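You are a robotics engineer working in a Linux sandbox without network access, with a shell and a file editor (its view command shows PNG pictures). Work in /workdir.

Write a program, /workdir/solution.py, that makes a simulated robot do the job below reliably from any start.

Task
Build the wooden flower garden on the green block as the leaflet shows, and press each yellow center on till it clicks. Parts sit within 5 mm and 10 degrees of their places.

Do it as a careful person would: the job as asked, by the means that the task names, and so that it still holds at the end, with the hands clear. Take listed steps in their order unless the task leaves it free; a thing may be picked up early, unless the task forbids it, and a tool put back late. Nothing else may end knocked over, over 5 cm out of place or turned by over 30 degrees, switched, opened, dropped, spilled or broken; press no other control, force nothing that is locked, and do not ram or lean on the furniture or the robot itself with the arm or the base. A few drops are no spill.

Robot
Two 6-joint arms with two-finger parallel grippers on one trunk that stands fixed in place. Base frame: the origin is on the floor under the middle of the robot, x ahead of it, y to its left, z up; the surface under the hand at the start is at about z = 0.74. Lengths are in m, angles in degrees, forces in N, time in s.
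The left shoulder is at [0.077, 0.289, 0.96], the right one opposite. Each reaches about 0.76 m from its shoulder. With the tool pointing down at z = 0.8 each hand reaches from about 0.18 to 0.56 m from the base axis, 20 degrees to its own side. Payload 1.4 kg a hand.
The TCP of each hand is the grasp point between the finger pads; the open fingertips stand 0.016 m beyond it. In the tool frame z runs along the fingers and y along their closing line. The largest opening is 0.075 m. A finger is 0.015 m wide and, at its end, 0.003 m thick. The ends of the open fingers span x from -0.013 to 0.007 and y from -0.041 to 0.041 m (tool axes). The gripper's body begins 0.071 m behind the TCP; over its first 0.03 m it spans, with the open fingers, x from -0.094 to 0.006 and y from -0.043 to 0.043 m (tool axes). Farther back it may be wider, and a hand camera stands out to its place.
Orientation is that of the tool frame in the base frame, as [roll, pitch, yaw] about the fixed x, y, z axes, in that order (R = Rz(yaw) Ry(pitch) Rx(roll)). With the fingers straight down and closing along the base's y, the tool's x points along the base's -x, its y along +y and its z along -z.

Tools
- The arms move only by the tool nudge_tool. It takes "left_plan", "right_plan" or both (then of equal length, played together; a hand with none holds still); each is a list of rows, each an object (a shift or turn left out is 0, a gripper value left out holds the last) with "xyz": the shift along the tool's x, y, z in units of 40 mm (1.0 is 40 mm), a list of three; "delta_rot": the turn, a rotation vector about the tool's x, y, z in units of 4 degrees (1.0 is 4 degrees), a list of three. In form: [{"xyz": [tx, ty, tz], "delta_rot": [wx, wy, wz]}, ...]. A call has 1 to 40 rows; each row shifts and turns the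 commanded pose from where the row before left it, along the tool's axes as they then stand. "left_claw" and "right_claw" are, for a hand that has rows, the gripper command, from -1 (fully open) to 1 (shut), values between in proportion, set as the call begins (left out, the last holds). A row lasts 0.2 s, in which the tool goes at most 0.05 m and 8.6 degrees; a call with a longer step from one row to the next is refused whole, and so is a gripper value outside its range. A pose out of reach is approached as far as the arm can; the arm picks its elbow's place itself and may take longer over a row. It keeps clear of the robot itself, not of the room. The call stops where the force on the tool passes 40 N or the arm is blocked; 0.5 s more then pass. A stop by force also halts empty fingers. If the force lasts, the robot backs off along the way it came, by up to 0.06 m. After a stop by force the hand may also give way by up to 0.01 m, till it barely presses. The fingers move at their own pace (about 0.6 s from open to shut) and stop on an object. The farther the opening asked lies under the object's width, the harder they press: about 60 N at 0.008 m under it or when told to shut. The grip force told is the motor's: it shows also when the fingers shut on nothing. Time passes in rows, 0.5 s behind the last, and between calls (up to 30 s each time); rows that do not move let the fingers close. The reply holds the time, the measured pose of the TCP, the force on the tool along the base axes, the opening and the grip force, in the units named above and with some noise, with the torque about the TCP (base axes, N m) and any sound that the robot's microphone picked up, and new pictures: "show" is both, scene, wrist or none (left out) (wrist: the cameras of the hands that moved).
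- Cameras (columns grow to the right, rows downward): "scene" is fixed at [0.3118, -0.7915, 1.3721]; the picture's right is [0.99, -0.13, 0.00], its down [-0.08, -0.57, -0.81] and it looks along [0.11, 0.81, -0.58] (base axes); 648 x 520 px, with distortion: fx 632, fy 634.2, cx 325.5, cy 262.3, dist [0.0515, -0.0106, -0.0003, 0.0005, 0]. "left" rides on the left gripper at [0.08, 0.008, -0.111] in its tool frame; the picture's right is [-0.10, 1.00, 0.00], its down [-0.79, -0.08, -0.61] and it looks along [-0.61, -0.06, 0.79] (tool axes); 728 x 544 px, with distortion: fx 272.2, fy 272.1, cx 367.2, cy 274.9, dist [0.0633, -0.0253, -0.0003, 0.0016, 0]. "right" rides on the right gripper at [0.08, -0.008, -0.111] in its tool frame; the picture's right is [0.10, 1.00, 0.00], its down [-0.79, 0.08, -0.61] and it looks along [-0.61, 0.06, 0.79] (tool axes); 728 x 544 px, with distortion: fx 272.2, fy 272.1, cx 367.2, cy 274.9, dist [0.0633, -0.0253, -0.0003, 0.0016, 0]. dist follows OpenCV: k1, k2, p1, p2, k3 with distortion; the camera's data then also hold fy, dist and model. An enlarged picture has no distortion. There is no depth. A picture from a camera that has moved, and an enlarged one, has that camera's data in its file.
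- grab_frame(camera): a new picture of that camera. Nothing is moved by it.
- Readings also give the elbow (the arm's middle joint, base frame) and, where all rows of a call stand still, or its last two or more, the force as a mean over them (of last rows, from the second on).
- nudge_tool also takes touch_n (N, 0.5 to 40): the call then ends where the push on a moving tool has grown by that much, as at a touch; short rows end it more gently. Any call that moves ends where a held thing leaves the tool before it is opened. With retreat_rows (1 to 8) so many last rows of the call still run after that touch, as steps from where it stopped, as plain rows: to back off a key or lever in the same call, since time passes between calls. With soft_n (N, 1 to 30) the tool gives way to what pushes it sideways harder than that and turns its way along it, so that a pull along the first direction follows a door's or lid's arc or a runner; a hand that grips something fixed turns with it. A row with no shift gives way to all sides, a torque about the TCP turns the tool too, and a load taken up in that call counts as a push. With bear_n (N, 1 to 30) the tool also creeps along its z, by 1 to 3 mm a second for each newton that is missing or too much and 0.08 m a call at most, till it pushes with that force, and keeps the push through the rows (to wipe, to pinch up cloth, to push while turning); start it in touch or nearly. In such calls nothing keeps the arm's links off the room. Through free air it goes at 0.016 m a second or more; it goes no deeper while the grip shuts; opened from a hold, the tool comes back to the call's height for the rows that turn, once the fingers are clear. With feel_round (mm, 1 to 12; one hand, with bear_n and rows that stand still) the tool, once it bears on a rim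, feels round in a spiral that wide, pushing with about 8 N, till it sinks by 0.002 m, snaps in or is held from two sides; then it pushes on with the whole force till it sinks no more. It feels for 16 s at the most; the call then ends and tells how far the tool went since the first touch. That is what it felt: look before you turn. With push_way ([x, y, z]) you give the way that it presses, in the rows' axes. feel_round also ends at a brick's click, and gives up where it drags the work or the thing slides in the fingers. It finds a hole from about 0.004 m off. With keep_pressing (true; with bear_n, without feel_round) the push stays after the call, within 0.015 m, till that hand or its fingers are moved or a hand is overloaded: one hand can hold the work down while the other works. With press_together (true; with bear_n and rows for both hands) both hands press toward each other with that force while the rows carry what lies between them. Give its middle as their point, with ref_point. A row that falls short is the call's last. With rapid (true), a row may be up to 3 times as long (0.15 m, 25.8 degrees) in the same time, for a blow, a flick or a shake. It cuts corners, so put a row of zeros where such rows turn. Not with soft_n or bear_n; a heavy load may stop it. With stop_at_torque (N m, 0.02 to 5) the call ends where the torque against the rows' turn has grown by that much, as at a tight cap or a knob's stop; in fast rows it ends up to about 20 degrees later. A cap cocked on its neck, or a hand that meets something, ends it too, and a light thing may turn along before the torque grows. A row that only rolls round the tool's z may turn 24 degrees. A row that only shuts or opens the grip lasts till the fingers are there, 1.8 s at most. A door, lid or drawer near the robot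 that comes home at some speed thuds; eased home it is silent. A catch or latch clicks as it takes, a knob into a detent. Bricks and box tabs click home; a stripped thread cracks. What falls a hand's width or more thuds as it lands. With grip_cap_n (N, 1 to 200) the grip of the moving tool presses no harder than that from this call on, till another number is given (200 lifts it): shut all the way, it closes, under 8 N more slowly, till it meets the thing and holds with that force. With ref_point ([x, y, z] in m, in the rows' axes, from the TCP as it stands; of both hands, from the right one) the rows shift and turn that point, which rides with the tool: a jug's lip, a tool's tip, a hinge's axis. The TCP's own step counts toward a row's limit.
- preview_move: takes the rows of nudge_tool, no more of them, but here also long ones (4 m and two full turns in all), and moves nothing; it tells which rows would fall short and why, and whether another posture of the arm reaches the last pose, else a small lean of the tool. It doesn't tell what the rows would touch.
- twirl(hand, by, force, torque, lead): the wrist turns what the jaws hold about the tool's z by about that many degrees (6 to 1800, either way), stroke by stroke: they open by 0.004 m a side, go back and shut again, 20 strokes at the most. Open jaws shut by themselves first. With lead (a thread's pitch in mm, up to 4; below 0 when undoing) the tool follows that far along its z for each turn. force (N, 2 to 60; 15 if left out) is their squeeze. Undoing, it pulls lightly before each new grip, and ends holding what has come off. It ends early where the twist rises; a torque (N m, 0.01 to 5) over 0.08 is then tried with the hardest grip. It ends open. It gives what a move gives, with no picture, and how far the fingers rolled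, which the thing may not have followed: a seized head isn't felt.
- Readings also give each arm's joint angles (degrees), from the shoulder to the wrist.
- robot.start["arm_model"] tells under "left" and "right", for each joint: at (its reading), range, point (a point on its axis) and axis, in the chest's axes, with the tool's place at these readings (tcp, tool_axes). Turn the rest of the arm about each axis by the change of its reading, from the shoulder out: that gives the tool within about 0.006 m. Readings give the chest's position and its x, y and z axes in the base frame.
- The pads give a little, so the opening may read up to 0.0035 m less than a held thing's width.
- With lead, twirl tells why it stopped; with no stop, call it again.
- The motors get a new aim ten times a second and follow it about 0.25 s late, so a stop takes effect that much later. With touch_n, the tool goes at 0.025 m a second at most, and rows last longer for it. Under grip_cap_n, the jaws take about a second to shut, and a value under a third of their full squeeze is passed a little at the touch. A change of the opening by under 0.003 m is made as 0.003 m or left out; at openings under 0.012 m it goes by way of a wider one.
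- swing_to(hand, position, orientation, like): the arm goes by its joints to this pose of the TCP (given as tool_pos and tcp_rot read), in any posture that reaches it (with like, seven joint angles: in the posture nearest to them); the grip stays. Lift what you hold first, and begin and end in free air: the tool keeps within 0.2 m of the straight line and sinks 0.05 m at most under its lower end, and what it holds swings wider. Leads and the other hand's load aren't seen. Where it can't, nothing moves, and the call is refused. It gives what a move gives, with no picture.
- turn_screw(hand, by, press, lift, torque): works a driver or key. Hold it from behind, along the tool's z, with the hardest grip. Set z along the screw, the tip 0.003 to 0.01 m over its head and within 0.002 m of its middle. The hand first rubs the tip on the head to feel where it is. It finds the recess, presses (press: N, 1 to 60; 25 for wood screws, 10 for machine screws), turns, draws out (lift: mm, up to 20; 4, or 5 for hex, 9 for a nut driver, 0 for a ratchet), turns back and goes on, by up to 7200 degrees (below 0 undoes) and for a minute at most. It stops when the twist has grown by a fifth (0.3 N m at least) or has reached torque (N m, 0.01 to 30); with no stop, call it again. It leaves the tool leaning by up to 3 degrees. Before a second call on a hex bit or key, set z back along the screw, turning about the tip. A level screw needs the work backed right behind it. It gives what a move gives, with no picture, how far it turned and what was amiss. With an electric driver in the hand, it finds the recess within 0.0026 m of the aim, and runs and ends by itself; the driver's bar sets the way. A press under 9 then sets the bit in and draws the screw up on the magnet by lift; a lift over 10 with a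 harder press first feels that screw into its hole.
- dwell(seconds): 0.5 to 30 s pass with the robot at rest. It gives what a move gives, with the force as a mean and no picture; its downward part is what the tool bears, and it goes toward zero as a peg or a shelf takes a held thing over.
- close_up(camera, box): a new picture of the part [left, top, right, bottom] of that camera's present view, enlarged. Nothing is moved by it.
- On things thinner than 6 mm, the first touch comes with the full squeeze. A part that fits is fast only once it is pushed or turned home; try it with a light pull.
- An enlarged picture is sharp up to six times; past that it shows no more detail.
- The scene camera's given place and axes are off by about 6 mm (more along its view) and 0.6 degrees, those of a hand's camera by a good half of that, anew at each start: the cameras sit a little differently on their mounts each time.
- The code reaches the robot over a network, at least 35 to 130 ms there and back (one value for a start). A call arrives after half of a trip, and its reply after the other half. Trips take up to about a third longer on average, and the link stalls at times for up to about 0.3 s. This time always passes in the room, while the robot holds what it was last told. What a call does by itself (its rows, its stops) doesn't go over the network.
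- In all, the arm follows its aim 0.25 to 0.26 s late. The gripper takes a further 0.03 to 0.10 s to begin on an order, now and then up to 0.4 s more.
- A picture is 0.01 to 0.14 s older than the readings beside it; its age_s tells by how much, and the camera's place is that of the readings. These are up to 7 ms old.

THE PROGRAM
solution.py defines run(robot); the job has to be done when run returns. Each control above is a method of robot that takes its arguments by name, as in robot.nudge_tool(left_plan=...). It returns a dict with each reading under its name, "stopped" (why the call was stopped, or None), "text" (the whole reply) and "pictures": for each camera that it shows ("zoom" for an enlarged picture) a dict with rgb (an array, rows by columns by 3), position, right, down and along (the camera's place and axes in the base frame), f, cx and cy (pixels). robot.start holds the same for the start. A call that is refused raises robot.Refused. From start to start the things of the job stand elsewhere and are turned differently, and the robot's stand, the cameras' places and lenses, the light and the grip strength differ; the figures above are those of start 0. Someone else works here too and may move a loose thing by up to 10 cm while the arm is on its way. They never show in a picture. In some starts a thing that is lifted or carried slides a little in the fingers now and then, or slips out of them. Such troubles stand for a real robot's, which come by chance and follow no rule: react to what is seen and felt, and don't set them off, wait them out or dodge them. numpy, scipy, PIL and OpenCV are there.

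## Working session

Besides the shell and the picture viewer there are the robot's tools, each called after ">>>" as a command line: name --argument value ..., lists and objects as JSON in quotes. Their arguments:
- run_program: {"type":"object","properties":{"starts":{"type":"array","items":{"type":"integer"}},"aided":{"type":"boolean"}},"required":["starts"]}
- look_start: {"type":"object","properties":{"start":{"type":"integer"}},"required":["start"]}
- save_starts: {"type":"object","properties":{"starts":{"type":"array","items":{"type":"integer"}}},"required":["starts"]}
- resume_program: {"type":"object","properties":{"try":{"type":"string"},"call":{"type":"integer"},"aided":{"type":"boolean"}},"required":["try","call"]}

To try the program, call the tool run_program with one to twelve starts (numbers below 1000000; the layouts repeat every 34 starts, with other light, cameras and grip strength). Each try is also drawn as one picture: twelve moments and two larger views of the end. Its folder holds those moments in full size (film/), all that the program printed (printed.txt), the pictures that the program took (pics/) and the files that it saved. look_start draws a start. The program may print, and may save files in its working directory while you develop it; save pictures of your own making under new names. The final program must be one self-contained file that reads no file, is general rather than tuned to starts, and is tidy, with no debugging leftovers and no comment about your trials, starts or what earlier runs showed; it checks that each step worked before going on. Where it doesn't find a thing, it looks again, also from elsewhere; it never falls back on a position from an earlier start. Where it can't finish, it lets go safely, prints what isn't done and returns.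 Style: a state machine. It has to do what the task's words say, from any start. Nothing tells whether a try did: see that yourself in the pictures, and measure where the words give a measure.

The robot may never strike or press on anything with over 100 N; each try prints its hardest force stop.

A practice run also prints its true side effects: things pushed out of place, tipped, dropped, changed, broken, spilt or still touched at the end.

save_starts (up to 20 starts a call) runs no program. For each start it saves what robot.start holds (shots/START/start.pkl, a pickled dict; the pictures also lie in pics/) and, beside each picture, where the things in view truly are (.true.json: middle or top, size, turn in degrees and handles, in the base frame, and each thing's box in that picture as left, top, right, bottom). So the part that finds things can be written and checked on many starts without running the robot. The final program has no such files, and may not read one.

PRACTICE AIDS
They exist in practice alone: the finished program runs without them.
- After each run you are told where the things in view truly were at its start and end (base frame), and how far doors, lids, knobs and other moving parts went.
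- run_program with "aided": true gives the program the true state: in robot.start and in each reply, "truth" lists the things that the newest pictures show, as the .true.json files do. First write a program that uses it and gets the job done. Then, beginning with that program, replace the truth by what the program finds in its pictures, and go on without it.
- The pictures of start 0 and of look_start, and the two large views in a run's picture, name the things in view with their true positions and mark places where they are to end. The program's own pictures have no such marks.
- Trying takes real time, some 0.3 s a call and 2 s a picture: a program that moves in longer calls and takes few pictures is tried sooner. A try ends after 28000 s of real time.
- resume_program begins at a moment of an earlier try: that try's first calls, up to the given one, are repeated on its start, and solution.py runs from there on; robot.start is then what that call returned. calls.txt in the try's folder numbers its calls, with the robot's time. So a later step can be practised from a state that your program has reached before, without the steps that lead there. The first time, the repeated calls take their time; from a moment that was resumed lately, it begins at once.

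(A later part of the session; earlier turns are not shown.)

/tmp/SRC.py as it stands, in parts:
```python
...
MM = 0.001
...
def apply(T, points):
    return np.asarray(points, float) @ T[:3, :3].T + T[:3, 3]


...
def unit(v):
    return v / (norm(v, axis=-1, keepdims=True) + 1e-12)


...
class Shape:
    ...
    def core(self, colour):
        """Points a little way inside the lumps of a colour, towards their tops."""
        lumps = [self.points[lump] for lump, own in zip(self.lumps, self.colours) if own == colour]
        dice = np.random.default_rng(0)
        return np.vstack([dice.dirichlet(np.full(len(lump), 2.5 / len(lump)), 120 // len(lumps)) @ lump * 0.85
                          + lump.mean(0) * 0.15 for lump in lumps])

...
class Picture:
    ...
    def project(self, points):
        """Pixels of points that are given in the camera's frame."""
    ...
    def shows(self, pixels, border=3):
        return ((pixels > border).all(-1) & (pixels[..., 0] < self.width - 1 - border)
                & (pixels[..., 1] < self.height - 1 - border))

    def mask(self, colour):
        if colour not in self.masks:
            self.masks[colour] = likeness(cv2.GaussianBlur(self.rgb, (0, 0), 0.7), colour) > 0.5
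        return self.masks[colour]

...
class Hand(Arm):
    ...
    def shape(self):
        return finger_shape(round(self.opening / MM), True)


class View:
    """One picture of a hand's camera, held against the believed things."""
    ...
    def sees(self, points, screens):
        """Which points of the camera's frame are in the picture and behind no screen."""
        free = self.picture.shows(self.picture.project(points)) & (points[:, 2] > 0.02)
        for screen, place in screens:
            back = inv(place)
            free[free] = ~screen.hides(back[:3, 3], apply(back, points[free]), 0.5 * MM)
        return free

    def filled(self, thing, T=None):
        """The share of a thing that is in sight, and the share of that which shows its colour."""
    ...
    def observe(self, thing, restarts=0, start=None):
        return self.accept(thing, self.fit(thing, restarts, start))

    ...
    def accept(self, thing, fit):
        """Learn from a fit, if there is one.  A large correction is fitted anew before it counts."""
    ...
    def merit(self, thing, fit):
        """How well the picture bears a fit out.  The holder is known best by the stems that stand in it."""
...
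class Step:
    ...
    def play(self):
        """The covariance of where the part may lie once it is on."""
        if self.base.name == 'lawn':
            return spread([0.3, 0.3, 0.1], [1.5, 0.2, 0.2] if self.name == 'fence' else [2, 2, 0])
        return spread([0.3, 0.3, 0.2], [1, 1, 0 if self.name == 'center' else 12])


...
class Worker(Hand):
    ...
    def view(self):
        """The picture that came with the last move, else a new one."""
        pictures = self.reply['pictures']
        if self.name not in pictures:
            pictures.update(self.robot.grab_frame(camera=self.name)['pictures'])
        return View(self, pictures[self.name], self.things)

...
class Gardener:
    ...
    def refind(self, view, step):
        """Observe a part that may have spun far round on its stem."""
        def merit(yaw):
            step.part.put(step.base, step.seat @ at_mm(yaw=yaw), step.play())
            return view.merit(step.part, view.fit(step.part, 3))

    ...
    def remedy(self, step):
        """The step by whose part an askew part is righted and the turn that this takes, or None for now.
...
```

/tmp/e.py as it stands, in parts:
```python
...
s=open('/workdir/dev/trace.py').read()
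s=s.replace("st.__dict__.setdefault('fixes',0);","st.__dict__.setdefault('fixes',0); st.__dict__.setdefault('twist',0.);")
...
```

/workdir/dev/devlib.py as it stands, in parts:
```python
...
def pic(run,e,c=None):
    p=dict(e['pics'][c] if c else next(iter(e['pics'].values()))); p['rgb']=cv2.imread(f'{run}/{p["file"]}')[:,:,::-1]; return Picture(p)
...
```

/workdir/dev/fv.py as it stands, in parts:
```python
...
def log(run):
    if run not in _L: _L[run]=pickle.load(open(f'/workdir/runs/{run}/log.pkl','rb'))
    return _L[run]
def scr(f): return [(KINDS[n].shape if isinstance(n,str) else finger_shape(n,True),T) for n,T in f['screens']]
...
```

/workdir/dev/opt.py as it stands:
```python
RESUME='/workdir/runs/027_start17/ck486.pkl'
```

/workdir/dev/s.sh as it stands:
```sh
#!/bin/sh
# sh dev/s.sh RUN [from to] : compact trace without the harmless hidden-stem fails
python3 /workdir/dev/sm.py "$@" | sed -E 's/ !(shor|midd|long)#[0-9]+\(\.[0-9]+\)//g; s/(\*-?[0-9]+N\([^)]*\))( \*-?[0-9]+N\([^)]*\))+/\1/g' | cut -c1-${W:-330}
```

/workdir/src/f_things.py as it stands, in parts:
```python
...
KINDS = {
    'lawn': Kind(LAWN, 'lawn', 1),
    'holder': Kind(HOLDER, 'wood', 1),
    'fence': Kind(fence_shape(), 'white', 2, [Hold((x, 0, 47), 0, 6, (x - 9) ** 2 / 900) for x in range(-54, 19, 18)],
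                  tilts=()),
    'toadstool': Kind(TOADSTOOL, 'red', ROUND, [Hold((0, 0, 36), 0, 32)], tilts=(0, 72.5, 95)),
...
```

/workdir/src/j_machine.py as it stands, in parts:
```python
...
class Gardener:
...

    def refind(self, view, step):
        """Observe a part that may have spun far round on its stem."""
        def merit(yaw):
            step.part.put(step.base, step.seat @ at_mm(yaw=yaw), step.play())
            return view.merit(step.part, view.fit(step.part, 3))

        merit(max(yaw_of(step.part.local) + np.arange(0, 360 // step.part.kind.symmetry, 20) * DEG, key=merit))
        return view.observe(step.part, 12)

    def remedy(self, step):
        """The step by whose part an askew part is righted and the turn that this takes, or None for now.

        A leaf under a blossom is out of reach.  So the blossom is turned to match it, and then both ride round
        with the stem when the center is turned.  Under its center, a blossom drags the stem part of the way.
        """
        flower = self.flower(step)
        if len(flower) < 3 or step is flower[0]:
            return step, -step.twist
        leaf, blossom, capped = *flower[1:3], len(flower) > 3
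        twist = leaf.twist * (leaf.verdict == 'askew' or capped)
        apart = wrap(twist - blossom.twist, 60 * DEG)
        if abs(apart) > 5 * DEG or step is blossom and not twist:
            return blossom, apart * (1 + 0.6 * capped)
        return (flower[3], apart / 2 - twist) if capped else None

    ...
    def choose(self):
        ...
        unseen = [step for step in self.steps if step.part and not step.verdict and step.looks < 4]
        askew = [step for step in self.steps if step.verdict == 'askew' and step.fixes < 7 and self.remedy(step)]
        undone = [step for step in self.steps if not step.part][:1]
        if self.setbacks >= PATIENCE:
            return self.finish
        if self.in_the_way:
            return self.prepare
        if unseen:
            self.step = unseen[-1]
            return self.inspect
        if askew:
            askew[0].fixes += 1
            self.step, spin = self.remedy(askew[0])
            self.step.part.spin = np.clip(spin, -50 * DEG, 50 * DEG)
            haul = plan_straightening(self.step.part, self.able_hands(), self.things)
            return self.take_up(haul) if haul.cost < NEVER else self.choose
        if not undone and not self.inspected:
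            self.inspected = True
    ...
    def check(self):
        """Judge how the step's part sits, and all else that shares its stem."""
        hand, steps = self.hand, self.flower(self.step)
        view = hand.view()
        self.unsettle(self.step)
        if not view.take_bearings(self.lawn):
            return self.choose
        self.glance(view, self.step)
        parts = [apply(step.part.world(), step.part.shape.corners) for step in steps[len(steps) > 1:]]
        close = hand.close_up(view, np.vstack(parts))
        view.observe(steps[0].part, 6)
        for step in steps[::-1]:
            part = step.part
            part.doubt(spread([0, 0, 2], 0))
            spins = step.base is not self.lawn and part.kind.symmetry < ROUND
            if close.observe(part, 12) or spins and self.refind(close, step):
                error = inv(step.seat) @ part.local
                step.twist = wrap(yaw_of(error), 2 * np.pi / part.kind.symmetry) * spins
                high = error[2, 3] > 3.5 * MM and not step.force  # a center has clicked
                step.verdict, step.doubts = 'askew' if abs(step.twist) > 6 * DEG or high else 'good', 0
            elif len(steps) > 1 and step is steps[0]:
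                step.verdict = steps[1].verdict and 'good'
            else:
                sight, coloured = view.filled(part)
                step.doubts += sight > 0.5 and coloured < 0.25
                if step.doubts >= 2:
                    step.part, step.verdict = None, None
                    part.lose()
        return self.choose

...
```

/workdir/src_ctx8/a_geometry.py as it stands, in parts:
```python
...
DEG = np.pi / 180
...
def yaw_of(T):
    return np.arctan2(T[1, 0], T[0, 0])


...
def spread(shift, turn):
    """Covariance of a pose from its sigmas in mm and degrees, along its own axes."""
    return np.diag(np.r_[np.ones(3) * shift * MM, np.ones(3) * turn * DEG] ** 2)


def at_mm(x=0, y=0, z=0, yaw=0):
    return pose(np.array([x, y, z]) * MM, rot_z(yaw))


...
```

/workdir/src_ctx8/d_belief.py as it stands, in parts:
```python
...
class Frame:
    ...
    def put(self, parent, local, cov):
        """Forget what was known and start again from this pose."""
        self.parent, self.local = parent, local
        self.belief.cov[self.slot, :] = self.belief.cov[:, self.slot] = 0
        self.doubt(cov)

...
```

```bash
cd /workdir; W=300 sh dev/s.sh 028_start17; cat runs/028_start17/printed.txt | tail -3; sed -n '/APPROACH @333/,/APPROACH @470/p' runs/027_start19/trace.txt | grep -v 'fit lawn' | grep -A14 -m2 'ENTER' | cut -c1-130 | head -34; cat dev/tru.py | head -30
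```

```text
@0 center L -41 x9 c14.8 RELAY: !cent#3(.64)
@3 center L -48 x10 c12.8 RELAY: !cent#5(.92) <SET_DOWN @11>
@17 center R 8 x-1 c2.5: !cent#20(.10) S@26 (0.5,0.0 t0)>3 *18N(1,-0) {0/0 0/1 0/-0 1/2} I@47 {0/-0 1/1 0/0 0/2} I@49 {0/-0 0/-0 -0/-0 0/2} I@51 !leaf#53(.00) {? ? 0/-0 0/1} I@53 {1/-0 1/0 0/0 0/1} I@55 {0/-0} I@57 {0/1} <FINISH @59 t983>
ENTER @352 t579
    =off [-1.9 1.1 18.4] tilt 0.3
    @353 t581 off [-1.8 2.6 33.1] F [-1.3 1.4 -0.5] op 53.4 sq 56  
    @354 t583 off [-0.6 1.5 18.2] F [1.6 -2.2 1.0] op 53.4 sq 56  
    @355 t584 off [-2.0 1.4 29.3] F [-2.2 1.3 -1.2] op 53.4 sq 56  
    @356 t586 off [-1.6 0.8 20.2] F [1.4 -2.4 -0.1] op 53.4 sq 56  
    @357 t587 off [-1.6 3.0 35.6] F [-1.8 2.2 -0.7] op 53.4 sq 56  
    @358 t588 off [1.3 -0.4 22.0] F [1.4 -2.6 1.0] op 53.4 sq 56  
    @359 t590 off [-0.6 1.0 31.3] F [0.0 -1.0 -0.5] op 53.4 sq 56  
    @360 t591 off [0.3 0.1 17.4] F [1.7 -2.9 0.4] op 53.4 sq 57  
    @361 t592 off [-0.5 2.7 42.3] F [-1.5 2.0 -0.3] op 53.4 sq 56  
    @362 t594 off [-0.1 -0.5 19.0] F [1.9 -1.7 1.2] op 53.4 sq 56  
    @363 t596 off [0.3 0.1 17.6] F [0.1 -1.5 -0.2] op 53.4 sq 56  
BACK_OUT @363 t596
CARRY @364 t597
--
ENTER @370 t607
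    =off [-0.6 1.5 19.0] tilt 0.3
    @371 t609 off [-1.9 1.6 34.0] F [-1.1 0.4 -0.9] op 53.4 sq 56  
    @372 t611 off [-1.2 0.3 17.9] F [0.5 -0.3 1.5] op 53.4 sq 56  
    @373 t612 off [-2.7 0.3 28.5] F [-0.7 2.4 -1.3] op 53.4 sq 56  
    @374 t613 off [-1.5 0.4 23.5] F [0.8 -0.8 -0.5] op 53.4 sq 56  
    @375 t615 off [0.4 2.0 38.5] F [-2.4 1.0 -0.7] op 53.4 sq 56  
    @376 t616 off [0.9 0.8 23.5] F [1.0 -1.9 -0.5] op 53.4 sq 56  
    @377 t618 off [-2.5 2.3 31.0] F [-1.8 3.2 -0.8] op 53.4 sq 56  
    @378 t619 off [0.1 0.6 22.1] F [2.1 -1.5 1.0] op 53.4 sq 55  
    @379 t621 off [0.4 -1.5 13.3] F [2.4 -2.1 0.7] op 53.4 sq 56  
    @380 t622 off [3.3 2.9 17.3] F [-0.6 1.4 0.4] op 53.4 sq 56  
BACK_OUT @380 t622
CARRY @381 t623
SIGHT @382 t625
# true minus believed offset at every ENTER, in the tool's heading frame (x towards the camera)
from devlib import *
import re
TN={'fence':'picket fence','toadstool':'wooden toadstool','leaf':'leaf pair','center':'flower center'}
HT={'fence':30,'toadstool':26.8,'leaf':4.5,'center':8.6,'blossom':4.5,'long stem':84,'short stem':51.5,'middling stem':66.5}
def rows(run):
    L=pickle.load(open(run+'/log.pkl','rb')); lawn=next(t for t in L[0]['truth'] if t['name']=='lawn block'); yaw=lawn['yaw']*DEG
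    W=pose(np.array(lawn['centre'])+[0,0,.013],rot_z(yaw))
    lines=open(run+'/trace.txt').read().split('\n')
    for i,l in enumerate(lines):
        if l.startswith('APPROACH'): w=l.split(); k=w.index('lean'); hand=w[k-1]; lean=int(w[k+1]); full=' '.join(w[3:k-1]); gx=w[k+2]
        if l.startswith('ENTER'):
            n=int(l.split()[1][1:]); o=np.array(re.search(r'\[(.*)\]',lines[i+1])[1].split(),float); tilt=float(lines[i+1].split()[-1])
            j=next(j for j in range(i+1,len(lines)) if lines[j][:1] not in(' ','')); res=lines[j].split()[0]
            tr=L[n]['truth'] or []; T=rp(L[n-2] if hand+'_tool_pos' not in L[n] and 0 else L[max(m for m in range(n+1) if 'nudge' in L[m].get('name','nudge'))],hand) if 0 else None
            m=n
            while True:
                try: T=rp(L[m],hand); break
                except Exception: m-=1
            c=[t for t in tr if t['name']==TN.get(full,full)]
            if not c: continue
            p=min(c,key=lambda t:norm(np.array(t['centre'])-T[:3,3])); kind=full if full in HT else 'blossom'; pc=np.array(p['centre'])*1000
            if kind in('leaf','center','blossom'):
                st=[t for t in tr if t['name'].endswith(' stem') and t['name']!='stem block']
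                if not st: continue
                s=min(st,key=lambda t:norm((np.array(t['centre'])*1000-pc)[:2])); H=STEM_HEIGHTS[s['name'].split()[0]]
                hole=apply(W,np.r_[STEM_HOLES[s['name'].split()[0]],0]*MM)*1000
                if s['tilt']>0: continue
                seat=np.r_[np.array(s['centre'][:2])*500+hole[:2]/2,748+H-{'leaf':60,'center':9,'blossom':18}[kind]]
            else:
```

```bash
cd /workdir; export OMP_NUM_THREADS=1; sed -n '/INSPECT @613/,/INSPECT @615/p' runs/027_start19/trace.txt | cut -c1-130; rm -f dev/t1.png; python3 dev/fv.py 027_start19:615 028_start17:53 027_start19:645 027_start19:614 028_start17:52 027_start19:644
```

```text
INSPECT @613 t980
CHECK @614 t984
    #614 fit lawn f272 sup 1.00 n16 d[-0.7 -0.2 0.0 -0.0 0.1 0.0] s[0.29 0.10 0.28 0.10 0.09 0.15]
    #614 FAIL short stem f272 sup 0.00 n0 d[-0.0 0.0 0.0 -0.0 0.0 -0.0] s[0.45 0.40 0.32 2.00 2.00 0.15]
    #614 FAIL leaf f272 sup 0.00 n0 d[0.0 0.0 -0.0 -0.0 0.0 0.0] s[1.59 1.58 0.38 2.24 2.24 12.00]
    #614 fit pink blossom f272 sup 0.97 n33 d[0.2 -0.7 -0.1 0.8 0.1 -0.2] s[0.31 0.12 0.35 0.64 0.77 0.47]
    #614 fit center f272 sup 1.00 n11 d[-1.0 0.1 -0.0 -0.0 -0.6 0.0] s[0.38 0.18 0.37 0.97 0.99 0.15]
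    #614 FAIL short stem f272 sup 0.00 n0 d[0.0 0.0 0.0 0.0 -0.0 0.0] s[0.46 0.40 0.32 2.00 2.00 0.15]
    #615 fit center f1194 sup 0.95 n76 d[1.4 0.5 1.9 0.1 1.1 -0.0] s[0.46 0.11 0.68 0.56 0.94 0.15]
    #615 fit pink blossom f1194 sup 1.00 n180 d[-0.6 -0.4 -0.2 0.0 -0.3 0.1] s[0.25 0.05 0.36 0.25 0.33 0.16]
    #615 FAIL leaf f1194 sup 0.00 n0 d[0.0 -0.0 0.0 0.0 -0.0 0.0] s[0.42 0.39 2.03 1.04 1.06 12.00]
    #615 FAIL leaf f1194 sup 0.00 n0 d[0.0 -0.0 0.0 0.0 -0.0 0.0] s[0.42 0.39 0.37 1.04 1.06 12.00]
    #615 FAIL leaf f1194 sup 0.00 n0 d[0.0 0.0 0.0 0.0 -0.0 -0.0] s[0.43 0.39 0.37 1.04 1.06 12.00]
    #615 FAIL leaf f1194 sup 0.00 n0 d[-0.0 0.0 0.0 0.0 0.0 -0.0] s[0.42 0.39 0.37 1.04 1.05 12.00]
    #615 FAIL leaf f1194 sup 0.00 n0 d[0.0 -0.0 0.0 -0.0 -0.0 0.0] s[0.41 0.41 0.37 1.05 1.05 12.00]
    #615 FAIL leaf f1194 sup 0.00 n0 d[-0.1 0.0 0.0 0.0 -0.1 -8.7] s[0.39 0.42 0.37 1.05 1.04 2.52]
    #615 fit leaf f1194 sup 0.87 n13 d[-0.1 -0.1 -0.1 -0.1 0.0 15.7] s[0.34 0.41 0.37 1.04 0.98 1.56]
    #615 fit leaf f1194 sup 0.73 n11 d[-0.2 -0.1 -0.1 -0.1 -0.0 -4.0] s[0.33 0.40 0.37 1.03 0.95 1.47]
    #615 FAIL leaf f1194 sup 0.00 n0 d[0.0 0.0 0.0 -0.0 -0.0 0.0] s[0.40 0.41 0.37 1.05 1.04 12.00]
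    #615 FAIL leaf f1194 sup 0.00 n0 d[0.0 0.0 0.0 0.0 0.0 -0.0] s[0.41 0.40 0.37 1.04 1.05 12.00]
    #615 fit leaf f1194 sup 0.87 n13 d[-0.1 -0.1 -0.1 -0.1 0.0 15.7] s[0.34 0.41 0.37 1.04 0.98 1.56]
    #615 fit leaf f1194 sup 0.87 n13 d[-0.1 -0.1 -0.1 -0.1 0.0 15.7] s[0.34 0.41 0.37 1.04 0.98 1.56]
    #615 FAIL short stem f1194 sup 0.00 n0 d[-0.0 -0.0 0.0 -0.0 0.0 -0.0] s[0.43 0.37 2.02 0.27 0.34 0.15]
    =chk shom:0/-0 leaf:!-65/-0 pinm:-0/-0 cenr:0/1
CHOOSE @615 t984
     ##PPPPPPPPPPPPPP
INSPECT @615 t984
027_start19:615 center sup 0.95 n76 [ 1.40  0.51  1.94  0.13  1.06 -0.01]
027_start19:615 pink blossom sup 1.00 n180 [-0.55 -0.44 -0.23  0.00 -0.32  0.13]
027_start19:615 leaf sup 0.87 n13 [-0.14 -0.09 -0.06 -0.10  0.01 15.66]
027_start19:615 short stem sup 0.00 n0 [-0.00 -0.00  0.00 -0.00  0.00 -0.00]
028_start17:53 center sup 0.94 n61 [ 1.13 -0.09  1.34 -0.13  0.93 -0.00]
028_start17:53 pink blossom sup 1.00 n156 [-0.65  0.31 -0.43 -0.14  0.06  0.04]
028_start17:53 leaf sup 0.00 n0 [-0.00  0.00  0.00  0.00  0.00 -0.00]
028_start17:53 short stem sup 0.00 n0 [ 0.00  0.00  0.00  0.00 -0.00 -0.00]
027_start19:645 center sup 0.98 n119 [ 1.16 -0.69  2.03  0.70  0.69  0.00]
027_start19:645 pink blossom sup 0.97 n446 [-0.49  0.46 -0.01 -0.63 -0.58  0.10]
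027_start19:645 leaf sup 0.97 n39 [-0.01  0.18 -0.04 -0.39 -0.08 10.36]
027_start19:645 short stem sup 0.00 n0 [ 0.00  0.00  0.00  0.00  0.00 -0.00]
027_start19:614 lawn sup 1.00 n16 [-0.67 -0.21  0.03 -0.02  0.10  0.02]
027_start19:614 short stem sup 0.00 n0 [ 0.00  0.00  0.00  0.00 -0.00  0.00]
027_start19:614 leaf sup 0.00 n0 [ 0.00  0.00 -0.00 -0.00  0.00  0.00]
027_start19:614 pink blossom sup 0.97 n33 [ 0.22 -0.69 -0.06  0.81  0.14 -0.23]
027_start19:614 center sup 1.00 n11 [-0.96  0.10 -0.00 -0.04 -0.58  0.00]
028_start17:52 lawn sup 0.98 n40 [ 0.05 -0.11 -0.08 -0.01 -0.01  0.10]
028_start17:52 short stem sup 0.00 n0 [ 0.00 -0.00 -0.00 -0.00  0.00  0.00]
028_start17:52 leaf sup 0.00 n0 [-0.00 -0.00  0.00 -0.00 -0.00  0.00]
028_start17:52 pink blossom sup 1.00 n31 [ 0.18  0.53 -0.07 -0.05 -0.23 -0.03]
028_start17:52 center sup 1.00 n12 [-0.88 -0.35 -0.02  0.28 -0.54  0.00]
027_start19:644 lawn sup 0.88 n30 [ 0.05 -0.35 -0.03 -0.05 -0.01  0.03]
027_start19:644 short stem sup 0.00 n0 [ 0.00  0.00  0.00  0.00 -0.00 -0.00]
027_start19:644 leaf sup 0.06 n1 [-0.00  0.00  0.00 -0.00 -0.00 -0.00]
027_start19:644 pink blossom sup 1.00 n84 [-0.63 -0.16 -0.15  0.47  0.27 10.36]
027_start19:644 center sup 1.00 n14 [-0.63 -0.01  0.03  0.02 -0.44 -0.00]
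```

View /workdir/dev/t1.png

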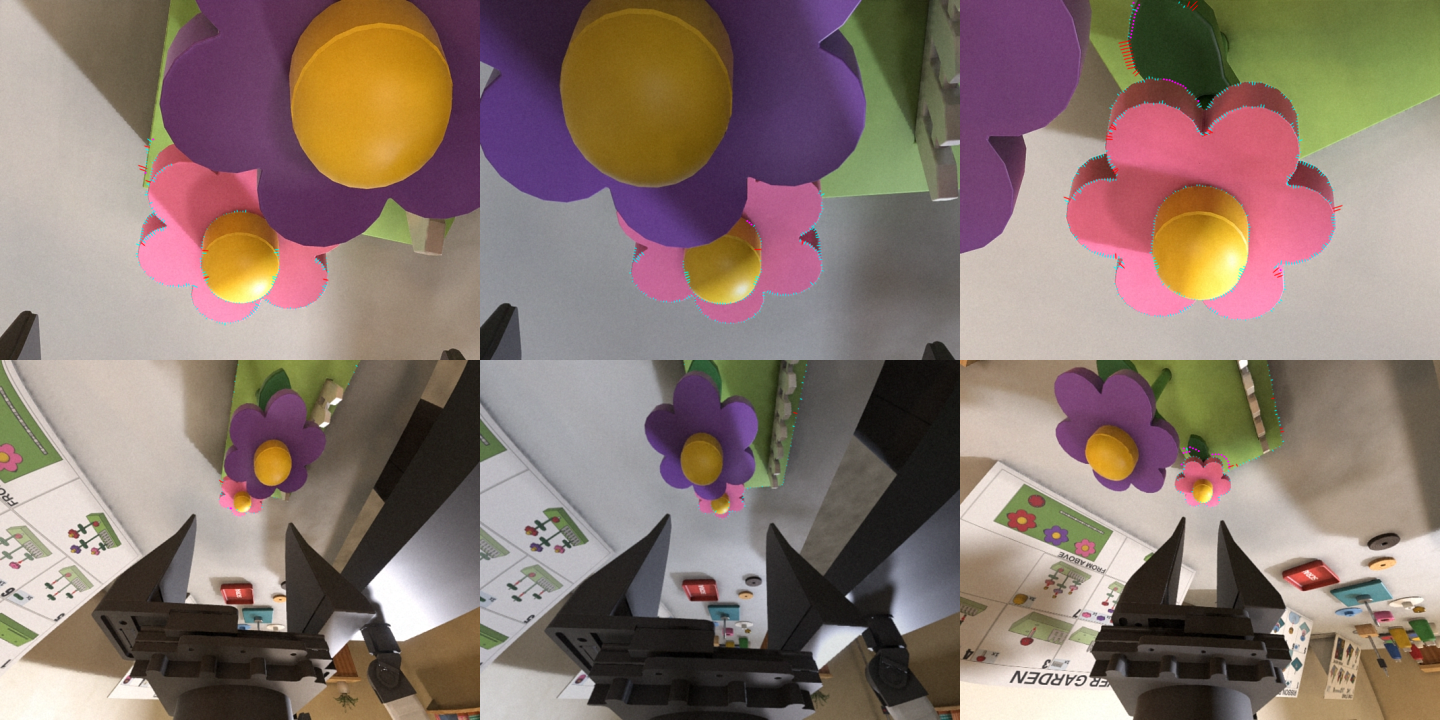

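```bash
cd /workdir; export OMP_NUM_THREADS=1; cat > dev/cf.py <<'E'
# sight / coloured / count of the fits in check close-ups
from fv import *
import re,glob
rows=[]
for run in sorted(sum([glob.glob('/workdir/runs/%s*'%a) for a in sys.argv[1:]],[])):
    run=run.split('/')[-1]; L=log(run); state=''; seen=set()
    for l in open(f'/workdir/runs/{run}/trace.txt'):
        if l[:1] not in ' ': state=l.split()[0]
        m=re.match(r'\s+#(\d+) fit (.*) f(\d+) sup (\S+) n(\d+)',l)
        if m and state=='CHECK' and int(m[3])>300: seen.add((int(m[1]),m[2]))
    for n,name in sorted(seen):
        if not(name=='leaf' or 'blossom' in name): continue
        f=[f for f in L[n]['extra']['fits'] if f['name']==name and f['ok']][-1]; P=pic('/workdir/runs/'+run,L[n]); k=KINDS[name]
        v=View.__new__(View); v.picture=P
        pts=apply(f['T'],k.shape.core(k.colour)); free=v.sees(pts+unit(pts)*-4*MM,scr(f))
        col=0
        if free.any():
            c,r=np.int32(P.project(pts[free])+.5).T; col=P.mask(k.colour)[r,c].mean()
        rows.append((name[-4:],free.mean(),col,run,n))
for nm in('leaf','ssom'):
    R=[r for r in rows if r[0]==nm]; a=np.array([r[1:3] for r in R]); print(nm,len(R),np.percentile(a,[0,2,5,10,25,50],axis=0).T)
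    print([(r[3][-7:],r[4],round(r[1],2),round(r[2],2)) for r in R if r[1]<.25 or r[2]<.7][:25])
E
timeout 550 python3 dev/cf.py 027
```

```text
leaf 74 [[ 0.00  0.08  0.24  0.31  0.36  0.46]
 [ 0.00  1.00  1.00  1.00  1.00  1.00]]
[('start13', 393, np.float64(0.17), np.float64(1.0)), ('start13', 460, np.float64(0.17), np.float64(1.0)), ('start19', 615, np.float64(0.0), 0), ('start30', 418, np.float64(0.01), np.float64(1.0))]
ssom 56 [[ 0.39  0.44  0.70  0.71  0.72  0.75]
 [ 0.71  0.88  0.94  0.97  1.00  1.00]]
[]
```

```bash
cd /workdir; export OMP_NUM_THREADS=1; cat > /tmp/e1.py <<'E'
from dev.ed import *
cut(J,"    def refind(self, view, step):","    def remedy(self, step):",'''    def spun_fit(self, view, step):
        """The fit of a part that may have spun far round on its stem.  None unless enough of it shows."""
        part, yaw = step.part, yaw_of(step.part.local)

        def trial(spin, restarts):
            part.put(step.base, step.seat @ at_mm(yaw=yaw + spin), step.play() + spread([0, 0, 2], 0))
            fit = view.fit(part, restarts)
            sight, coloured = view.filled(part, fit.T) if fit else (0, 0)
            return fit if sight > 0.12 and coloured > 0.6 else None

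        spins = np.arange(0, 360 // part.kind.symmetry, 20) * DEG
        return trial(0, 12) or trial(max(spins, key=lambda spin: view.merit(part, trial(spin, 3))), 12)

''')
sub(J,"if close.observe(part, 12) or spins and self.refind(close, step):","if close.accept(part, self.spun_fit(close, step) if spins else close.fit(part, 12)):")
sub(J,"            self.step = unseen[-1]\n","            self.step = max(unseen[::-1], key=lambda step: step.name == 'leaf')  # where a leaf shows, its flower does\n")
E
python3 /tmp/e1.py; grep -n "def at_mm" -A4 src/a_geometry.py; sed -n 1,59p src/d_belief.py | grep -n "def put" -A14; echo "LIMIT=99" > dev/opt.py; sh dev/mk.sh dev/trace.py dev/opt.py; timeout 500 python3 dev/mock.py 2 2>&1 | tail -3 | cut -c1-200
```

```text
93:def at_mm(x=0, y=0, z=0, yaw=0):
94-    return pose(np.array([x, y, z]) * MM, rot_z(yaw))
95-
96-
97-def carry(T):
40:    def put(self, parent, local, cov):
41-        """Forget what was known and start again from this pose."""
42-        self.parent, self.local = parent, local
43-        self.belief.cov[self.slot, :] = self.belief.cov[:, self.slot] = 0
44-        self.doubt(cov)
45-
46-    def doubt(self, cov):
47-        self.belief.cov[self.slot, self.slot] += cov
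48-
49-    def world(self):
50-        return self.parent.world() @ self.local if self.parent else self.local
51-
52-    def levers(self):
53-        """How this frame's twist depends on all that the filter estimates."""
54-        levers = carry(self.local) @ self.parent.levers() if self.parent else np.zeros((6, len(self.belief.cov)))
Not done: the center on the long stem is not on.
calls 292 sim 551 real 160
[('lon', 0, 28, -18), ('mid', 75, 28, -18), ('sho', -75, 28, -18), ('fen', -35, -34, -18), ('pin', -75, 28, 67), ('pur', 1, 28, 132), ('red', 75, 28, 97), ('toa', 76, -31, -18), ('lea', -75, 28, 25), 
```

>>> run_program --starts '[20,22,23,24,26,27,28,29]' --aided true

```text
start 20: the program ran to its end; ended at 835 s after 508 calls; force stops 0; side effects: none; picture: runs/029_start20/film.png
truly, at the start (base frame, m): lawn block middle [0.42, -0.24, 0.753], turned -90.0 degrees; short stem middle [0.499, -0.53, 0.797], turned -174.0 degrees; leaf pair middle [0.597, -0.075, 0.744], turned 98.0 degrees; pink blossom middle [0.418, -0.025, 0.744], turned -34.0 degrees; long stem middle [0.549, -0.525, 0.83], turned -174.0 degrees; leaf pair middle [0.316, -0.055, 0.744], turned -56.0 degrees; purple blossom middle [0.323, 0.053, 0.744], turned -61.0 degrees; middling stem middle [0.45, -0.536, 0.812], turned -174.0 degrees; leaf pair middle [0.42, -0.409, 0.744], turned 127.0 degrees; red blossom middle [0.559, -0.18, 0.744], turned -147.0 degrees; picket fence middle [0.47, -0.489, 0.776], turned -174.0 degrees; wooden toadstool middle [0.556, -0.335, 0.766], turned 71.0 degrees; flower center middle [0.533, 0.045, 0.748], turned 136.0 degrees; flower center middle [0.312, -0.21, 0.748], turned 66.0 degrees; flower center middle [0.643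, -0.243, 0.748], turned -154.0 degrees; worn pad middle [0.35, 0.195, 0.744], turned 180.0 degrees
truly, at the end (base frame, m): lawn block middle [0.42, -0.24, 0.753], turned -90.0 degrees; short stem middle [0.448, -0.165, 0.799], turned -134.0 degrees; leaf pair middle [0.448, -0.24, 0.86], turned 90.0 degrees; pink blossom middle [0.448, -0.165, 0.837], turned -30.0 degrees; long stem middle [0.448, -0.24, 0.832], turned -133.0 degrees; leaf pair middle [0.448, -0.165, 0.795], turned -90.0 degrees; purple blossom middle [0.448, -0.24, 0.902], turned -90.0 degrees; middling stem middle [0.448, -0.316, 0.814], turned -148.0 degrees; leaf pair middle [0.447, -0.316, 0.825], turned 90.0 degrees; red blossom middle [0.448, -0.316, 0.867], turned 90.0 degrees; picket fence middle [0.385, -0.205, 0.778], turned -90.0 degrees; wooden toadstool middle [0.389, -0.316, 0.774], turned 56.0 degrees; flower center middle [0.448, -0.316, 0.881], turned 165.0 degrees; flower center middle [0.448, -0.165, 0.851], turned 30.0 degrees; flower center middle [0.448, -0.24, 0.916], turned -85.0 degrees; new pad middle [0.37, 0.29, 0.744], turned 180.0 degrees

start 22: the program ran to its end; ended at 926 s after 474 calls; force stops 0; side effects: none; picture: runs/029_start22/film.png
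truly, at the start (base frame, m): lawn block middle [0.238, -0.236, 0.753], turned 91.0 degrees; short stem middle [0.313, -0.447, 0.797], turned -176.0 degrees; leaf pair middle [0.249, -0.062, 0.744], turned -60.0 degrees; pink blossom middle [0.47, 0.168, 0.744], turned -37.0 degrees; long stem middle [0.363, -0.444, 0.83], turned -176.0 degrees; leaf pair middle [0.415, -0.163, 0.744], turned 98.0 degrees; purple blossom middle [0.476, 0.042, 0.744], turned -96.0 degrees; middling stem middle [0.263, -0.451, 0.812], turned -176.0 degrees; leaf pair middle [0.519, -0.289, 0.744], turned -92.0 degrees; red blossom middle [0.436, -0.343, 0.744], turned -73.0 degrees; picket fence middle [0.285, -0.405, 0.776], turned -176.0 degrees; wooden toadstool middle [0.384, -0.249, 0.766], turned -52.0 degrees; flower center middle [0.276, 0.11, 0.748], turned -99.0 degrees; flower center middle [0.335, -0.036, 0.748], turned 96.0 degrees; flower center middle [0.512, -0.132, 0.748], turned -44.0 degrees; stem block middle [0.286, -0.427, 0.752], turned -176.0 degrees
truly, at the end (base frame, m): lawn block middle [0.238, -0.236, 0.753], turned 91.0 degrees; short stem middle [0.212, -0.311, 0.799], turned -136.0 degrees; leaf pair middle [0.209, -0.161, 0.825], turned -88.0 degrees; pink blossom middle [0.211, -0.311, 0.837], turned 151.0 degrees; long stem middle [0.21, -0.236, 0.832], turned 17.0 degrees; leaf pair middle [0.212, -0.311, 0.795], turned 91.0 degrees; purple blossom middle [0.21, -0.237, 0.902], turned 151.0 degrees; middling stem middle [0.208, -0.161, 0.814], turned -87.0 degrees; leaf pair middle [0.21, -0.236, 0.86], turned 92.0 degrees; red blossom middle [0.208, -0.161, 0.867], turned -148.0 degrees; picket fence middle [0.274, -0.27, 0.778], turned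 -89.0 degrees; wooden toadstool middle [0.267, -0.159, 0.774], turned -30.0 degrees; flower center middle [0.208, -0.161, 0.881], turned -78.0 degrees; flower center middle [0.212, -0.311, 0.851], turned 105.0 degrees; flower center middle [0.21, -0.236, 0.916], turned -75.0 degrees; stem block middle [0.286, -0.427, 0.752], turned -176.0 degrees

start 23: the program ran to its end; ended at 903 s after 509 calls; force stops 0; side effects: none; picture: runs/029_start23/film.png
truly, at the start (base frame, m): lawn block middle [0.442, -0.235, 0.753], turned -93.0 degrees; short stem middle [0.434, -0.444, 0.797], turned -179.0 degrees; leaf pair middle [0.389, -0.008, 0.744], turned -121.0 degrees; pink blossom middle [0.637, 0.136, 0.744], turned 178.0 degrees; long stem middle [0.484, -0.443, 0.83], turned -179.0 degrees; leaf pair middle [0.335, 0.091, 0.744], turned -107.0 degrees; purple blossom middle [0.5, 0.154, 0.744], turned 40.0 degrees; middling stem middle [0.384, -0.445, 0.812], turned -179.0 degrees; leaf pair middle [0.615, -0.389, 0.744], turned 25.0 degrees; red blossom middle [0.623, -0.26, 0.744], turned 141.0 degrees; picket fence middle [0.408, -0.4, 0.776], turned -179.0 degrees; wooden toadstool middle [0.579, -0.485, 0.766], turned -96.0 degrees; flower center middle [0.53, 0.036, 0.748], turned 35.0 degrees; flower center middle [0.506, -0.044, 0.748], turned -6.0 degrees; flower center middle [0.322, -0.265, 0.748], turned -113.0 degrees; new pad middle [0.37, 0.34, 0.744], turned 180.0 degrees
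truly, at the end (base frame, m): lawn block middle [0.442, -0.235, 0.753], turned -93.0 degrees; short stem middle [0.474, -0.162, 0.799], turned -152.0 degrees; leaf pair middle [0.474, -0.162, 0.795], turned -93.0 degrees; pink blossom middle [0.475, -0.162, 0.837], turned 147.0 degrees; long stem middle [0.47, -0.237, 0.832], turned -149.0 degrees; leaf pair middle [0.469, -0.309, 0.826], turned -92.0 degrees; purple blossom middle [0.469, -0.237, 0.902], turned -33.0 degrees; middling stem middle [0.469, -0.31, 0.815], turned -167.0 degrees; leaf pair middle [0.47, -0.237, 0.86], turned 87.0 degrees; red blossom middle [0.47, -0.308, 0.867], turned 149.0 degrees; picket fence middle [0.409, -0.198, 0.778], turned -93.0 degrees; wooden toadstool middle [0.408, -0.309, 0.774], turned -101.0 degrees; flower center middle [0.469, -0.237, 0.916], turned 75.0 degrees; flower center middle [0.474, -0.162, 0.851], turned -4.0 degrees; flower center middle [0.471, -0.308, 0.881], turned -122.0 degrees; new pad middle [0.37, 0.34, 0.744], turned 180.0 degrees

start 24: the program ran to its end; ended at 836 s after 481 calls; force stops 0; side effects: none; picture: runs/029_start24/film.png
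truly, at the start (base frame, m): lawn block middle [0.255, -0.162, 0.753], turned -79.0 degrees; short stem middle [0.414, -0.396, 0.797], turned -160.0 degrees; leaf pair middle [0.229, 0.005, 0.744], turned 154.0 degrees; pink blossom middle [0.482, 0.127, 0.744], turned 111.0 degrees; long stem middle [0.461, -0.379, 0.83], turned -160.0 degrees; leaf pair middle [0.355, 0.028, 0.744], turned -89.0 degrees; purple blossom middle [0.481, -0.054, 0.744], turned -128.0 degrees; middling stem middle [0.368, -0.414, 0.812], turned -160.0 degrees; leaf pair middle [0.461, -0.21, 0.744], turned 134.0 degrees; red blossom middle [0.385, -0.063, 0.744], turned 138.0 degrees; picket fence middle [0.376, -0.364, 0.776], turned -160.0 degrees; wooden toadstool middle [0.233, -0.427, 0.766], turned 83.0 degrees; flower center middle [0.386, -0.236, 0.748], turned 38.0 degrees; flower center middle [0.186, 0.083, 0.748], turned 84.0 degrees; flower center middle [0.207, 0.18, 0.748], turned -31.0 degrees; stem block middle [0.383, -0.384, 0.752], turned -160.0 degrees
truly, at the end (base frame, m): lawn block middle [0.254, -0.161, 0.753], turned -80.0 degrees; short stem middle [0.268, -0.083, 0.799], turned -94.0 degrees; leaf pair middle [0.295, -0.229, 0.825], turned 101.0 degrees; pink blossom middle [0.268, -0.083, 0.837], turned -20.0 degrees; long stem middle [0.282, -0.157, 0.832], turned -122.0 degrees; leaf pair middle [0.268, -0.083, 0.795], turned -80.0 degrees; purple blossom middle [0.282, -0.156, 0.902], turned 161.0 degrees; middling stem middle [0.295, -0.23, 0.814], turned -125.0 degrees; leaf pair middle [0.283, -0.156, 0.86], turned 101.0 degrees; red blossom middle [0.295, -0.23, 0.867], turned -19.0 degrees; picket fence middle [0.214, -0.133, 0.778],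 turned -79.0 degrees; wooden toadstool middle [0.238, -0.242, 0.774], turned 138.0 degrees; flower center middle [0.268, -0.083, 0.851], turned 45.0 degrees; flower center middle [0.282, -0.156, 0.916], turned -125.0 degrees; flower center middle [0.295, -0.23, 0.881], turned -60.0 degrees; new pad middle [0.22, 0.39, 0.744], turned 180.0 degrees

start 26: the program ran to its end; ended at 1053 s after 552 calls; force stops 0; side effects: none; picture: runs/029_start26/film.png
truly, at the start (base frame, m): lawn block middle [0.404, -0.153, 0.753], turned -67.0 degrees; short stem middle [0.469, -0.425, 0.797], turned -167.0 degrees; leaf pair middle [0.469, 0.066, 0.744], turned -138.0 degrees; pink blossom middle [0.503, 0.207, 0.744], turned 164.0 degrees; long stem middle [0.517, -0.413, 0.83], turned -167.0 degrees; leaf pair middle [0.363, 0.133, 0.744], turned 42.0 degrees; purple blossom middle [0.589, 0.012, 0.744], turned 6.0 degrees; middling stem middle [0.42, -0.436, 0.812], turned -167.0 degrees; leaf pair middle [0.605, -0.227, 0.744], turned 65.0 degrees; red blossom middle [0.58, 0.112, 0.744], turned 116.0 degrees; picket fence middle [0.434, -0.387, 0.776], turned -167.0 degrees; wooden toadstool middle [0.671, -0.386, 0.766], turned 66.0 degrees; flower center middle [0.28, 0.132, 0.748], turned 32.0 degrees; flower center middle [0.387, 0.021, 0.748], turned 49.0 degrees; flower center middle [0.63, -0.148, 0.748], turned -20.0 degrees; stem block middle [0.439, -0.409, 0.752], turned -167.0 degrees
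truly, at the end (base frame, m): lawn block middle [0.404, -0.153, 0.753], turned -67.0 degrees; short stem middle [0.401, -0.073, 0.799], turned -124.0 degrees; leaf pair middle [0.43, -0.143, 0.86], turned -66.0 degrees; pink blossom middle [0.401, -0.073, 0.837], turned 112.0 degrees; long stem middle [0.43, -0.143, 0.832], turned -125.0 degrees; leaf pair middle [0.46, -0.211, 0.825], turned -67.0 degrees; purple blossom middle [0.431, -0.143, 0.902], turned -7.0 degrees; middling stem middle [0.46, -0.211, 0.814], turned -142.0 degrees; leaf pair middle [0.401, -0.073, 0.795], turned 113.0 degrees; red blossom middle [0.46, -0.211, 0.867], turned 53.0 degrees; picket fence middle [0.358, -0.135, 0.778], turned -67.0 degrees; wooden toadstool middle [0.406, -0.235, 0.774], turned 155.0 degrees; flower center middle [0.46, -0.211, 0.881], turned -20.0 degrees; flower center middle [0.401, -0.073, 0.851], turned 51.0 degrees; flower center middle [0.43, -0.143, 0.916], turned 72.0 degrees; worn pad middle [0.35, 0.295, 0.744], turned 180.0 degrees

start 27: the program ran to its end; ended at 929 s after 543 calls; force stops 0; side effects: none; picture: runs/029_start27/film.png
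truly, at the start (base frame, m): lawn block middle [0.33, -0.257, 0.753], turned -78.0 degrees; short stem middle [0.379, -0.528, 0.797], turned 176.0 degrees; leaf pair middle [0.288, -0.059, 0.744], turned 67.0 degrees; pink blossom middle [0.273, 0.098, 0.744], turned -79.0 degrees; long stem middle [0.429, -0.532, 0.83], turned 176.0 degrees; leaf pair middle [0.407, -0.022, 0.744], turned 149.0 degrees; purple blossom middle [0.486, -0.212, 0.744], turned 60.0 degrees; middling stem middle [0.33, -0.525, 0.812], turned 176.0 degrees; leaf pair middle [0.511, -0.446, 0.744], turned 123.0 degrees; red blossom middle [0.525, -0.016, 0.744], turned -77.0 degrees; picket fence middle [0.358, -0.483, 0.776], turned 176.0 degrees; wooden toadstool middle [0.504, -0.313, 0.766], turned -50.0 degrees; flower center middle [0.211, -0.279, 0.748], turned -121.0 degrees; flower center middle [0.193, -0.111, 0.748], turned -109.0 degrees; flower center middle [0.49, 0.065, 0.748], turned 166.0 degrees; stem block middle [0.356, -0.505, 0.752], turned 176.0 degrees
truly, at the end (base frame, m): lawn block middle [0.33, -0.257, 0.753], turned -78.0 degrees; short stem middle [0.342, -0.178, 0.799], turned -123.0 degrees; leaf pair middle [0.372, -0.325, 0.825], turned 102.0 degrees; pink blossom middle [0.342, -0.178, 0.837], turned -78.0 degrees; long stem middle [0.358, -0.252, 0.832], turned -135.0 degrees; leaf pair middle [0.342, -0.178, 0.795], turned 102.0 degrees; purple blossom middle [0.358, -0.252, 0.902], turned -19.0 degrees; middling stem middle [0.372, -0.325, 0.814], turned -167.0 degrees; leaf pair middle [0.358, -0.251, 0.86], turned 101.0 degrees; red blossom middle [0.372, -0.325, 0.867], turned -138.0 degrees; picket fence middle [0.289, -0.229, 0.778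], turned -79.0 degrees; wooden toadstool middle [0.315, -0.338, 0.774], turned 42.0 degrees; flower center middle [0.358, -0.252, 0.916], turned 57.0 degrees; flower center middle [0.372, -0.325, 0.881], turned 133.0 degrees; flower center middle [0.342, -0.178, 0.851], turned 133.0 degrees; new pad middle [0.27, 0.29, 0.744], turned 180.0 degrees

start 28: the program ran to its end; ended at 824 s after 473 calls; force stops 0; side effects: none; picture: runs/029_start28/film.png
truly, at the start (base frame, m): lawn block middle [0.342, -0.078, 0.753], turned -82.0 degrees; short stem middle [0.361, -0.361, 0.797], turned -177.0 degrees; leaf pair middle [0.345, 0.248, 0.744], turned -24.0 degrees; pink blossom middle [0.336, 0.122, 0.744], turned -161.0 degrees; long stem middle [0.411, -0.358, 0.83], turned -177.0 degrees; leaf pair middle [0.484, 0.016, 0.744], turned -94.0 degrees; purple blossom middle [0.474, -0.064, 0.744], turned 79.0 degrees; middling stem middle [0.312, -0.363, 0.812], turned -177.0 degrees; leaf pair middle [0.555, 0.07, 0.744], turned 104.0 degrees; red blossom middle [0.473, -0.206, 0.744], turned 74.0 degrees; picket fence middle [0.335, -0.318, 0.776], turned -177.0 degrees; wooden toadstool middle [0.549, -0.324, 0.766], turned 170.0 degrees; flower center middle [0.335, -0.245, 0.748], turned -35.0 degrees; flower center middle [0.446, 0.197, 0.748], turned 162.0 degrees; flower center middle [0.429, 0.117, 0.748], turned -13.0 degrees; stem block middle [0.336, -0.34, 0.752], turned -177.0 degrees
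truly, at the end (base frame, m): lawn block middle [0.342, -0.078, 0.753], turned -82.0 degrees; short stem middle [0.36, 0.0, 0.799], turned -113.0 degrees; leaf pair middle [0.36, 0.0, 0.795], turned -82.0 degrees; pink blossom middle [0.36, 0.0, 0.837], turned -142.0 degrees; long stem middle [0.37, -0.074, 0.832], turned -126.0 degrees; leaf pair middle [0.38, -0.148, 0.825], turned -82.0 degrees; purple blossom middle [0.37, -0.074, 0.902], turned 98.0 degrees; middling stem middle [0.38, -0.148, 0.814], turned -157.0 degrees; leaf pair middle [0.37, -0.074, 0.86], turned 98.0 degrees; red blossom middle [0.38, -0.147, 0.867], turned -142.0 degrees; picket fence middle [0.302, -0.048, 0.778], turned -82.0 degrees; wooden toadstool middle [0.322, -0.157, 0.774], turned 110.0 degrees; flower center middle [0.36, 0.0, 0.851], turned 27.0 degrees; flower center middle [0.37, -0.074, 0.916], turned -140.0 degrees; flower center middle [0.38, -0.148, 0.881], turned 55.0 degrees; stem block middle [0.335, -0.34, 0.752], turned -177.0 degrees

start 29: the program ran to its end; ended at 983 s after 575 calls; force stops 0; side effects: none; picture: runs/029_start29/film.png
truly, at the start (base frame, m): lawn block middle [0.43, -0.125, 0.753], turned 91.0 degrees; short stem middle [0.536, -0.39, 0.797], turned 163.0 degrees; leaf pair middle [0.394, 0.26, 0.744], turned -49.0 degrees; pink blossom middle [0.51, 0.19, 0.744], turned 171.0 degrees; long stem middle [0.583, -0.405, 0.83], turned 163.0 degrees; leaf pair middle [0.567, 0.131, 0.744], turned 4.0 degrees; purple blossom middle [0.377, 0.159, 0.744], turned -170.0 degrees; middling stem middle [0.488, -0.375, 0.812], turned 163.0 degrees; leaf pair middle [0.538, -0.037, 0.744], turned -124.0 degrees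; red blossom middle [0.614, -0.136, 0.744], turned 1.0 degrees; picket fence middle [0.525, -0.34, 0.776], turned 163.0 degrees; wooden toadstool middle [0.538, -0.228, 0.766], turned 73.0 degrees; flower center middle [0.338, 0.048, 0.748], turned 5.0 degrees; flower center middle [0.59, 0.047, 0.748], turned -72.0 degrees; flower center middle [0.385, 0.084, 0.748], turned -68.0 degrees; new pad middle [0.42, 0.44, 0.744], turned 180.0 degrees
truly, at the end (base frame, m): lawn block middle [0.43, -0.125, 0.753], turned 91.0 degrees; short stem middle [0.402, -0.2, 0.799], turned -168.0 degrees; leaf pair middle [0.401, -0.05, 0.825], turned -89.0 degrees; pink blossom middle [0.402, -0.2, 0.837], turned 91.0 degrees; long stem middle [0.401, -0.125, 0.832], turned -146.0 degrees; leaf pair middle [0.401, -0.125, 0.86], turned -89.0 degrees; purple blossom middle [0.402, -0.125, 0.902], turned 151.0 degrees; middling stem middle [0.401, -0.05, 0.814], turned -177.0 degrees; leaf pair middle [0.402, -0.2, 0.795], turned -89.0 degrees; red blossom middle [0.401, -0.05, 0.867], turned 91.0 degrees; picket fence middle [0.465, -0.159, 0.778], turned -89.0 degrees; wooden toadstool middle [0.459, -0.048, 0.774], turned 113.0 degrees; flower center middle [0.402, -0.2, 0.851], turned -28.0 degrees; flower center middle [0.402, -0.125, 0.916], turned -120.0 degrees; flower center middle [0.401, -0.05, 0.881], turned -69.0 degrees; worn pad middle [0.4, 0.345, 0.744], turned 180.0 degrees
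```

```bash
cd /workdir; cat > dev/odd.sh <<'E'
#!/bin/sh
# notable lines of all runs with a prefix
for r in /workdir/runs/$1*; do n=$(basename $r); echo "== $n $(grep -i 'not done' $r/printed.txt | head -2 | tr '\n' ' ') $(grep -i 'hardest' $r/printed.txt)"; W=${W:-260} sh /workdir/dev/s.sh $n | grep -E 'RECOVER|STRAIGHT|PUT_AWAY|SEARCH|LET_GO|STOP|X .*X |: *$|thud' | sed -E 's/ I@[0-9]+ \{[^}!?]*\}//g'; done
E
sh dev/odd.sh 029; sh dev/odd.sh 027 | grep -v "^@333"
```

```text
== 029_start20  
== 029_start22  
@134 leaf R -17 x0 c3.8:
== 029_start23  
@293 red blossom R 35 c3.4: !red#299(.04) <RECOVER @299 the red blossom is no longer there>
@301 red blossom R 41 c5.2: S@312 (0.3,-0.0 t0)>18X S@330 (-0.7,-0.8 t0)>18X S@346 (-1.1,-0.9 t0)>0 {0/0 -0/-0 0/-0}
== 029_start24  
== 029_start26  
@36 toadstool R 142 x-8 c28.3 RELAY:
@338 purple blossom L 35 c2.9: S@348 (-1.4,1.0 t0)>18X S@364 (0.5,0.9 t0)>18X S@378 (-0.7,-0.3 t0)>17X S@389 (-0.6,0.4 t0)>18X S@399 (-2.9,-0.0 t1)>18X S@411 (-1.3,0.3 t0)>1 {0/0 1/-1 -0/0}
== 029_start27  
@200 leaf R 29 c2.8: S@208 (-1.9,0.6 t3)>42X S@249 (0.4,-0.8 t2)>42X S@296 (0.6,-0.2 t2)>1 {0/-1 -0/-0}
== 029_start28  
== 029_start29  
@501 center R 41 x-7 c6.4: S@512X S@519 !cent#520(.51) S@521X S@528 !cent#529(.66) S@530 !cent#531(.68)X S@539 (-1.7,-0.7 t0)>4 *11N(0,1) {1/-0 -0/0 -0/0 0/1} I@571 {0/0
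== 027_start13  
== 027_start16  
@36 toadstool R 8 x-1 c2.1: <RECOVER @36 there is no free way>
== 027_start17  
@448 center L 22 x-4 c4.4: <RECOVER @461 the center has slipped out of the fingers>
== 027_start18  
@29 fence R 8 x-1 c1.8: S@39 (0.4,0.2 t0)>1 {0/0} <SEARCH @52>
@57 toadstool R 142 x-8 c22.7 RELAY:
@415 center R 15 x-3 c1.5: S@423 (0.9,-0.1 t0)>10X S@437 (-0.1,0.8 t0)>9X S@451 (1.3,0.9 t0)>4 *15N(-1,3) {0/-0 0/-1 -0/-0 0/2}
@515 purple blossom R 35 c0.3: <STRAIGHTEN @521> {0/-0 !-35/0 !-28/0 1/1}
@527 purple blossom R 35 c0.2: <STRAIGHTEN @533> {0/-0 !-36/0 !21/0 0/1}
@539 center R 41 x-7 c2.2: <STRAIGHTEN @547> {0/0 1/-0 -2/0 1/1} <FINISH @563 t966>
== 027_start19  
@619 center R 15 x-3 c2.6: <STRAIGHTEN @625> {0/0 !50/0 !-10/0 0/2}
@632 center R 15 x-3 c2.5: !cent#637(.89) <STRAIGHTEN @638> !leaf#645(.23) {0/-0 -1/-0 -0/-0 0/2} <FINISH @645 t1056>
== 027_start30  
@201 leaf R 29 c5.4: <STRAIGHTEN @207> {2/0 0/-1}
@418 center L 15 x-3 c2.7:
@420 center L 15 x-3 c2.9:
```

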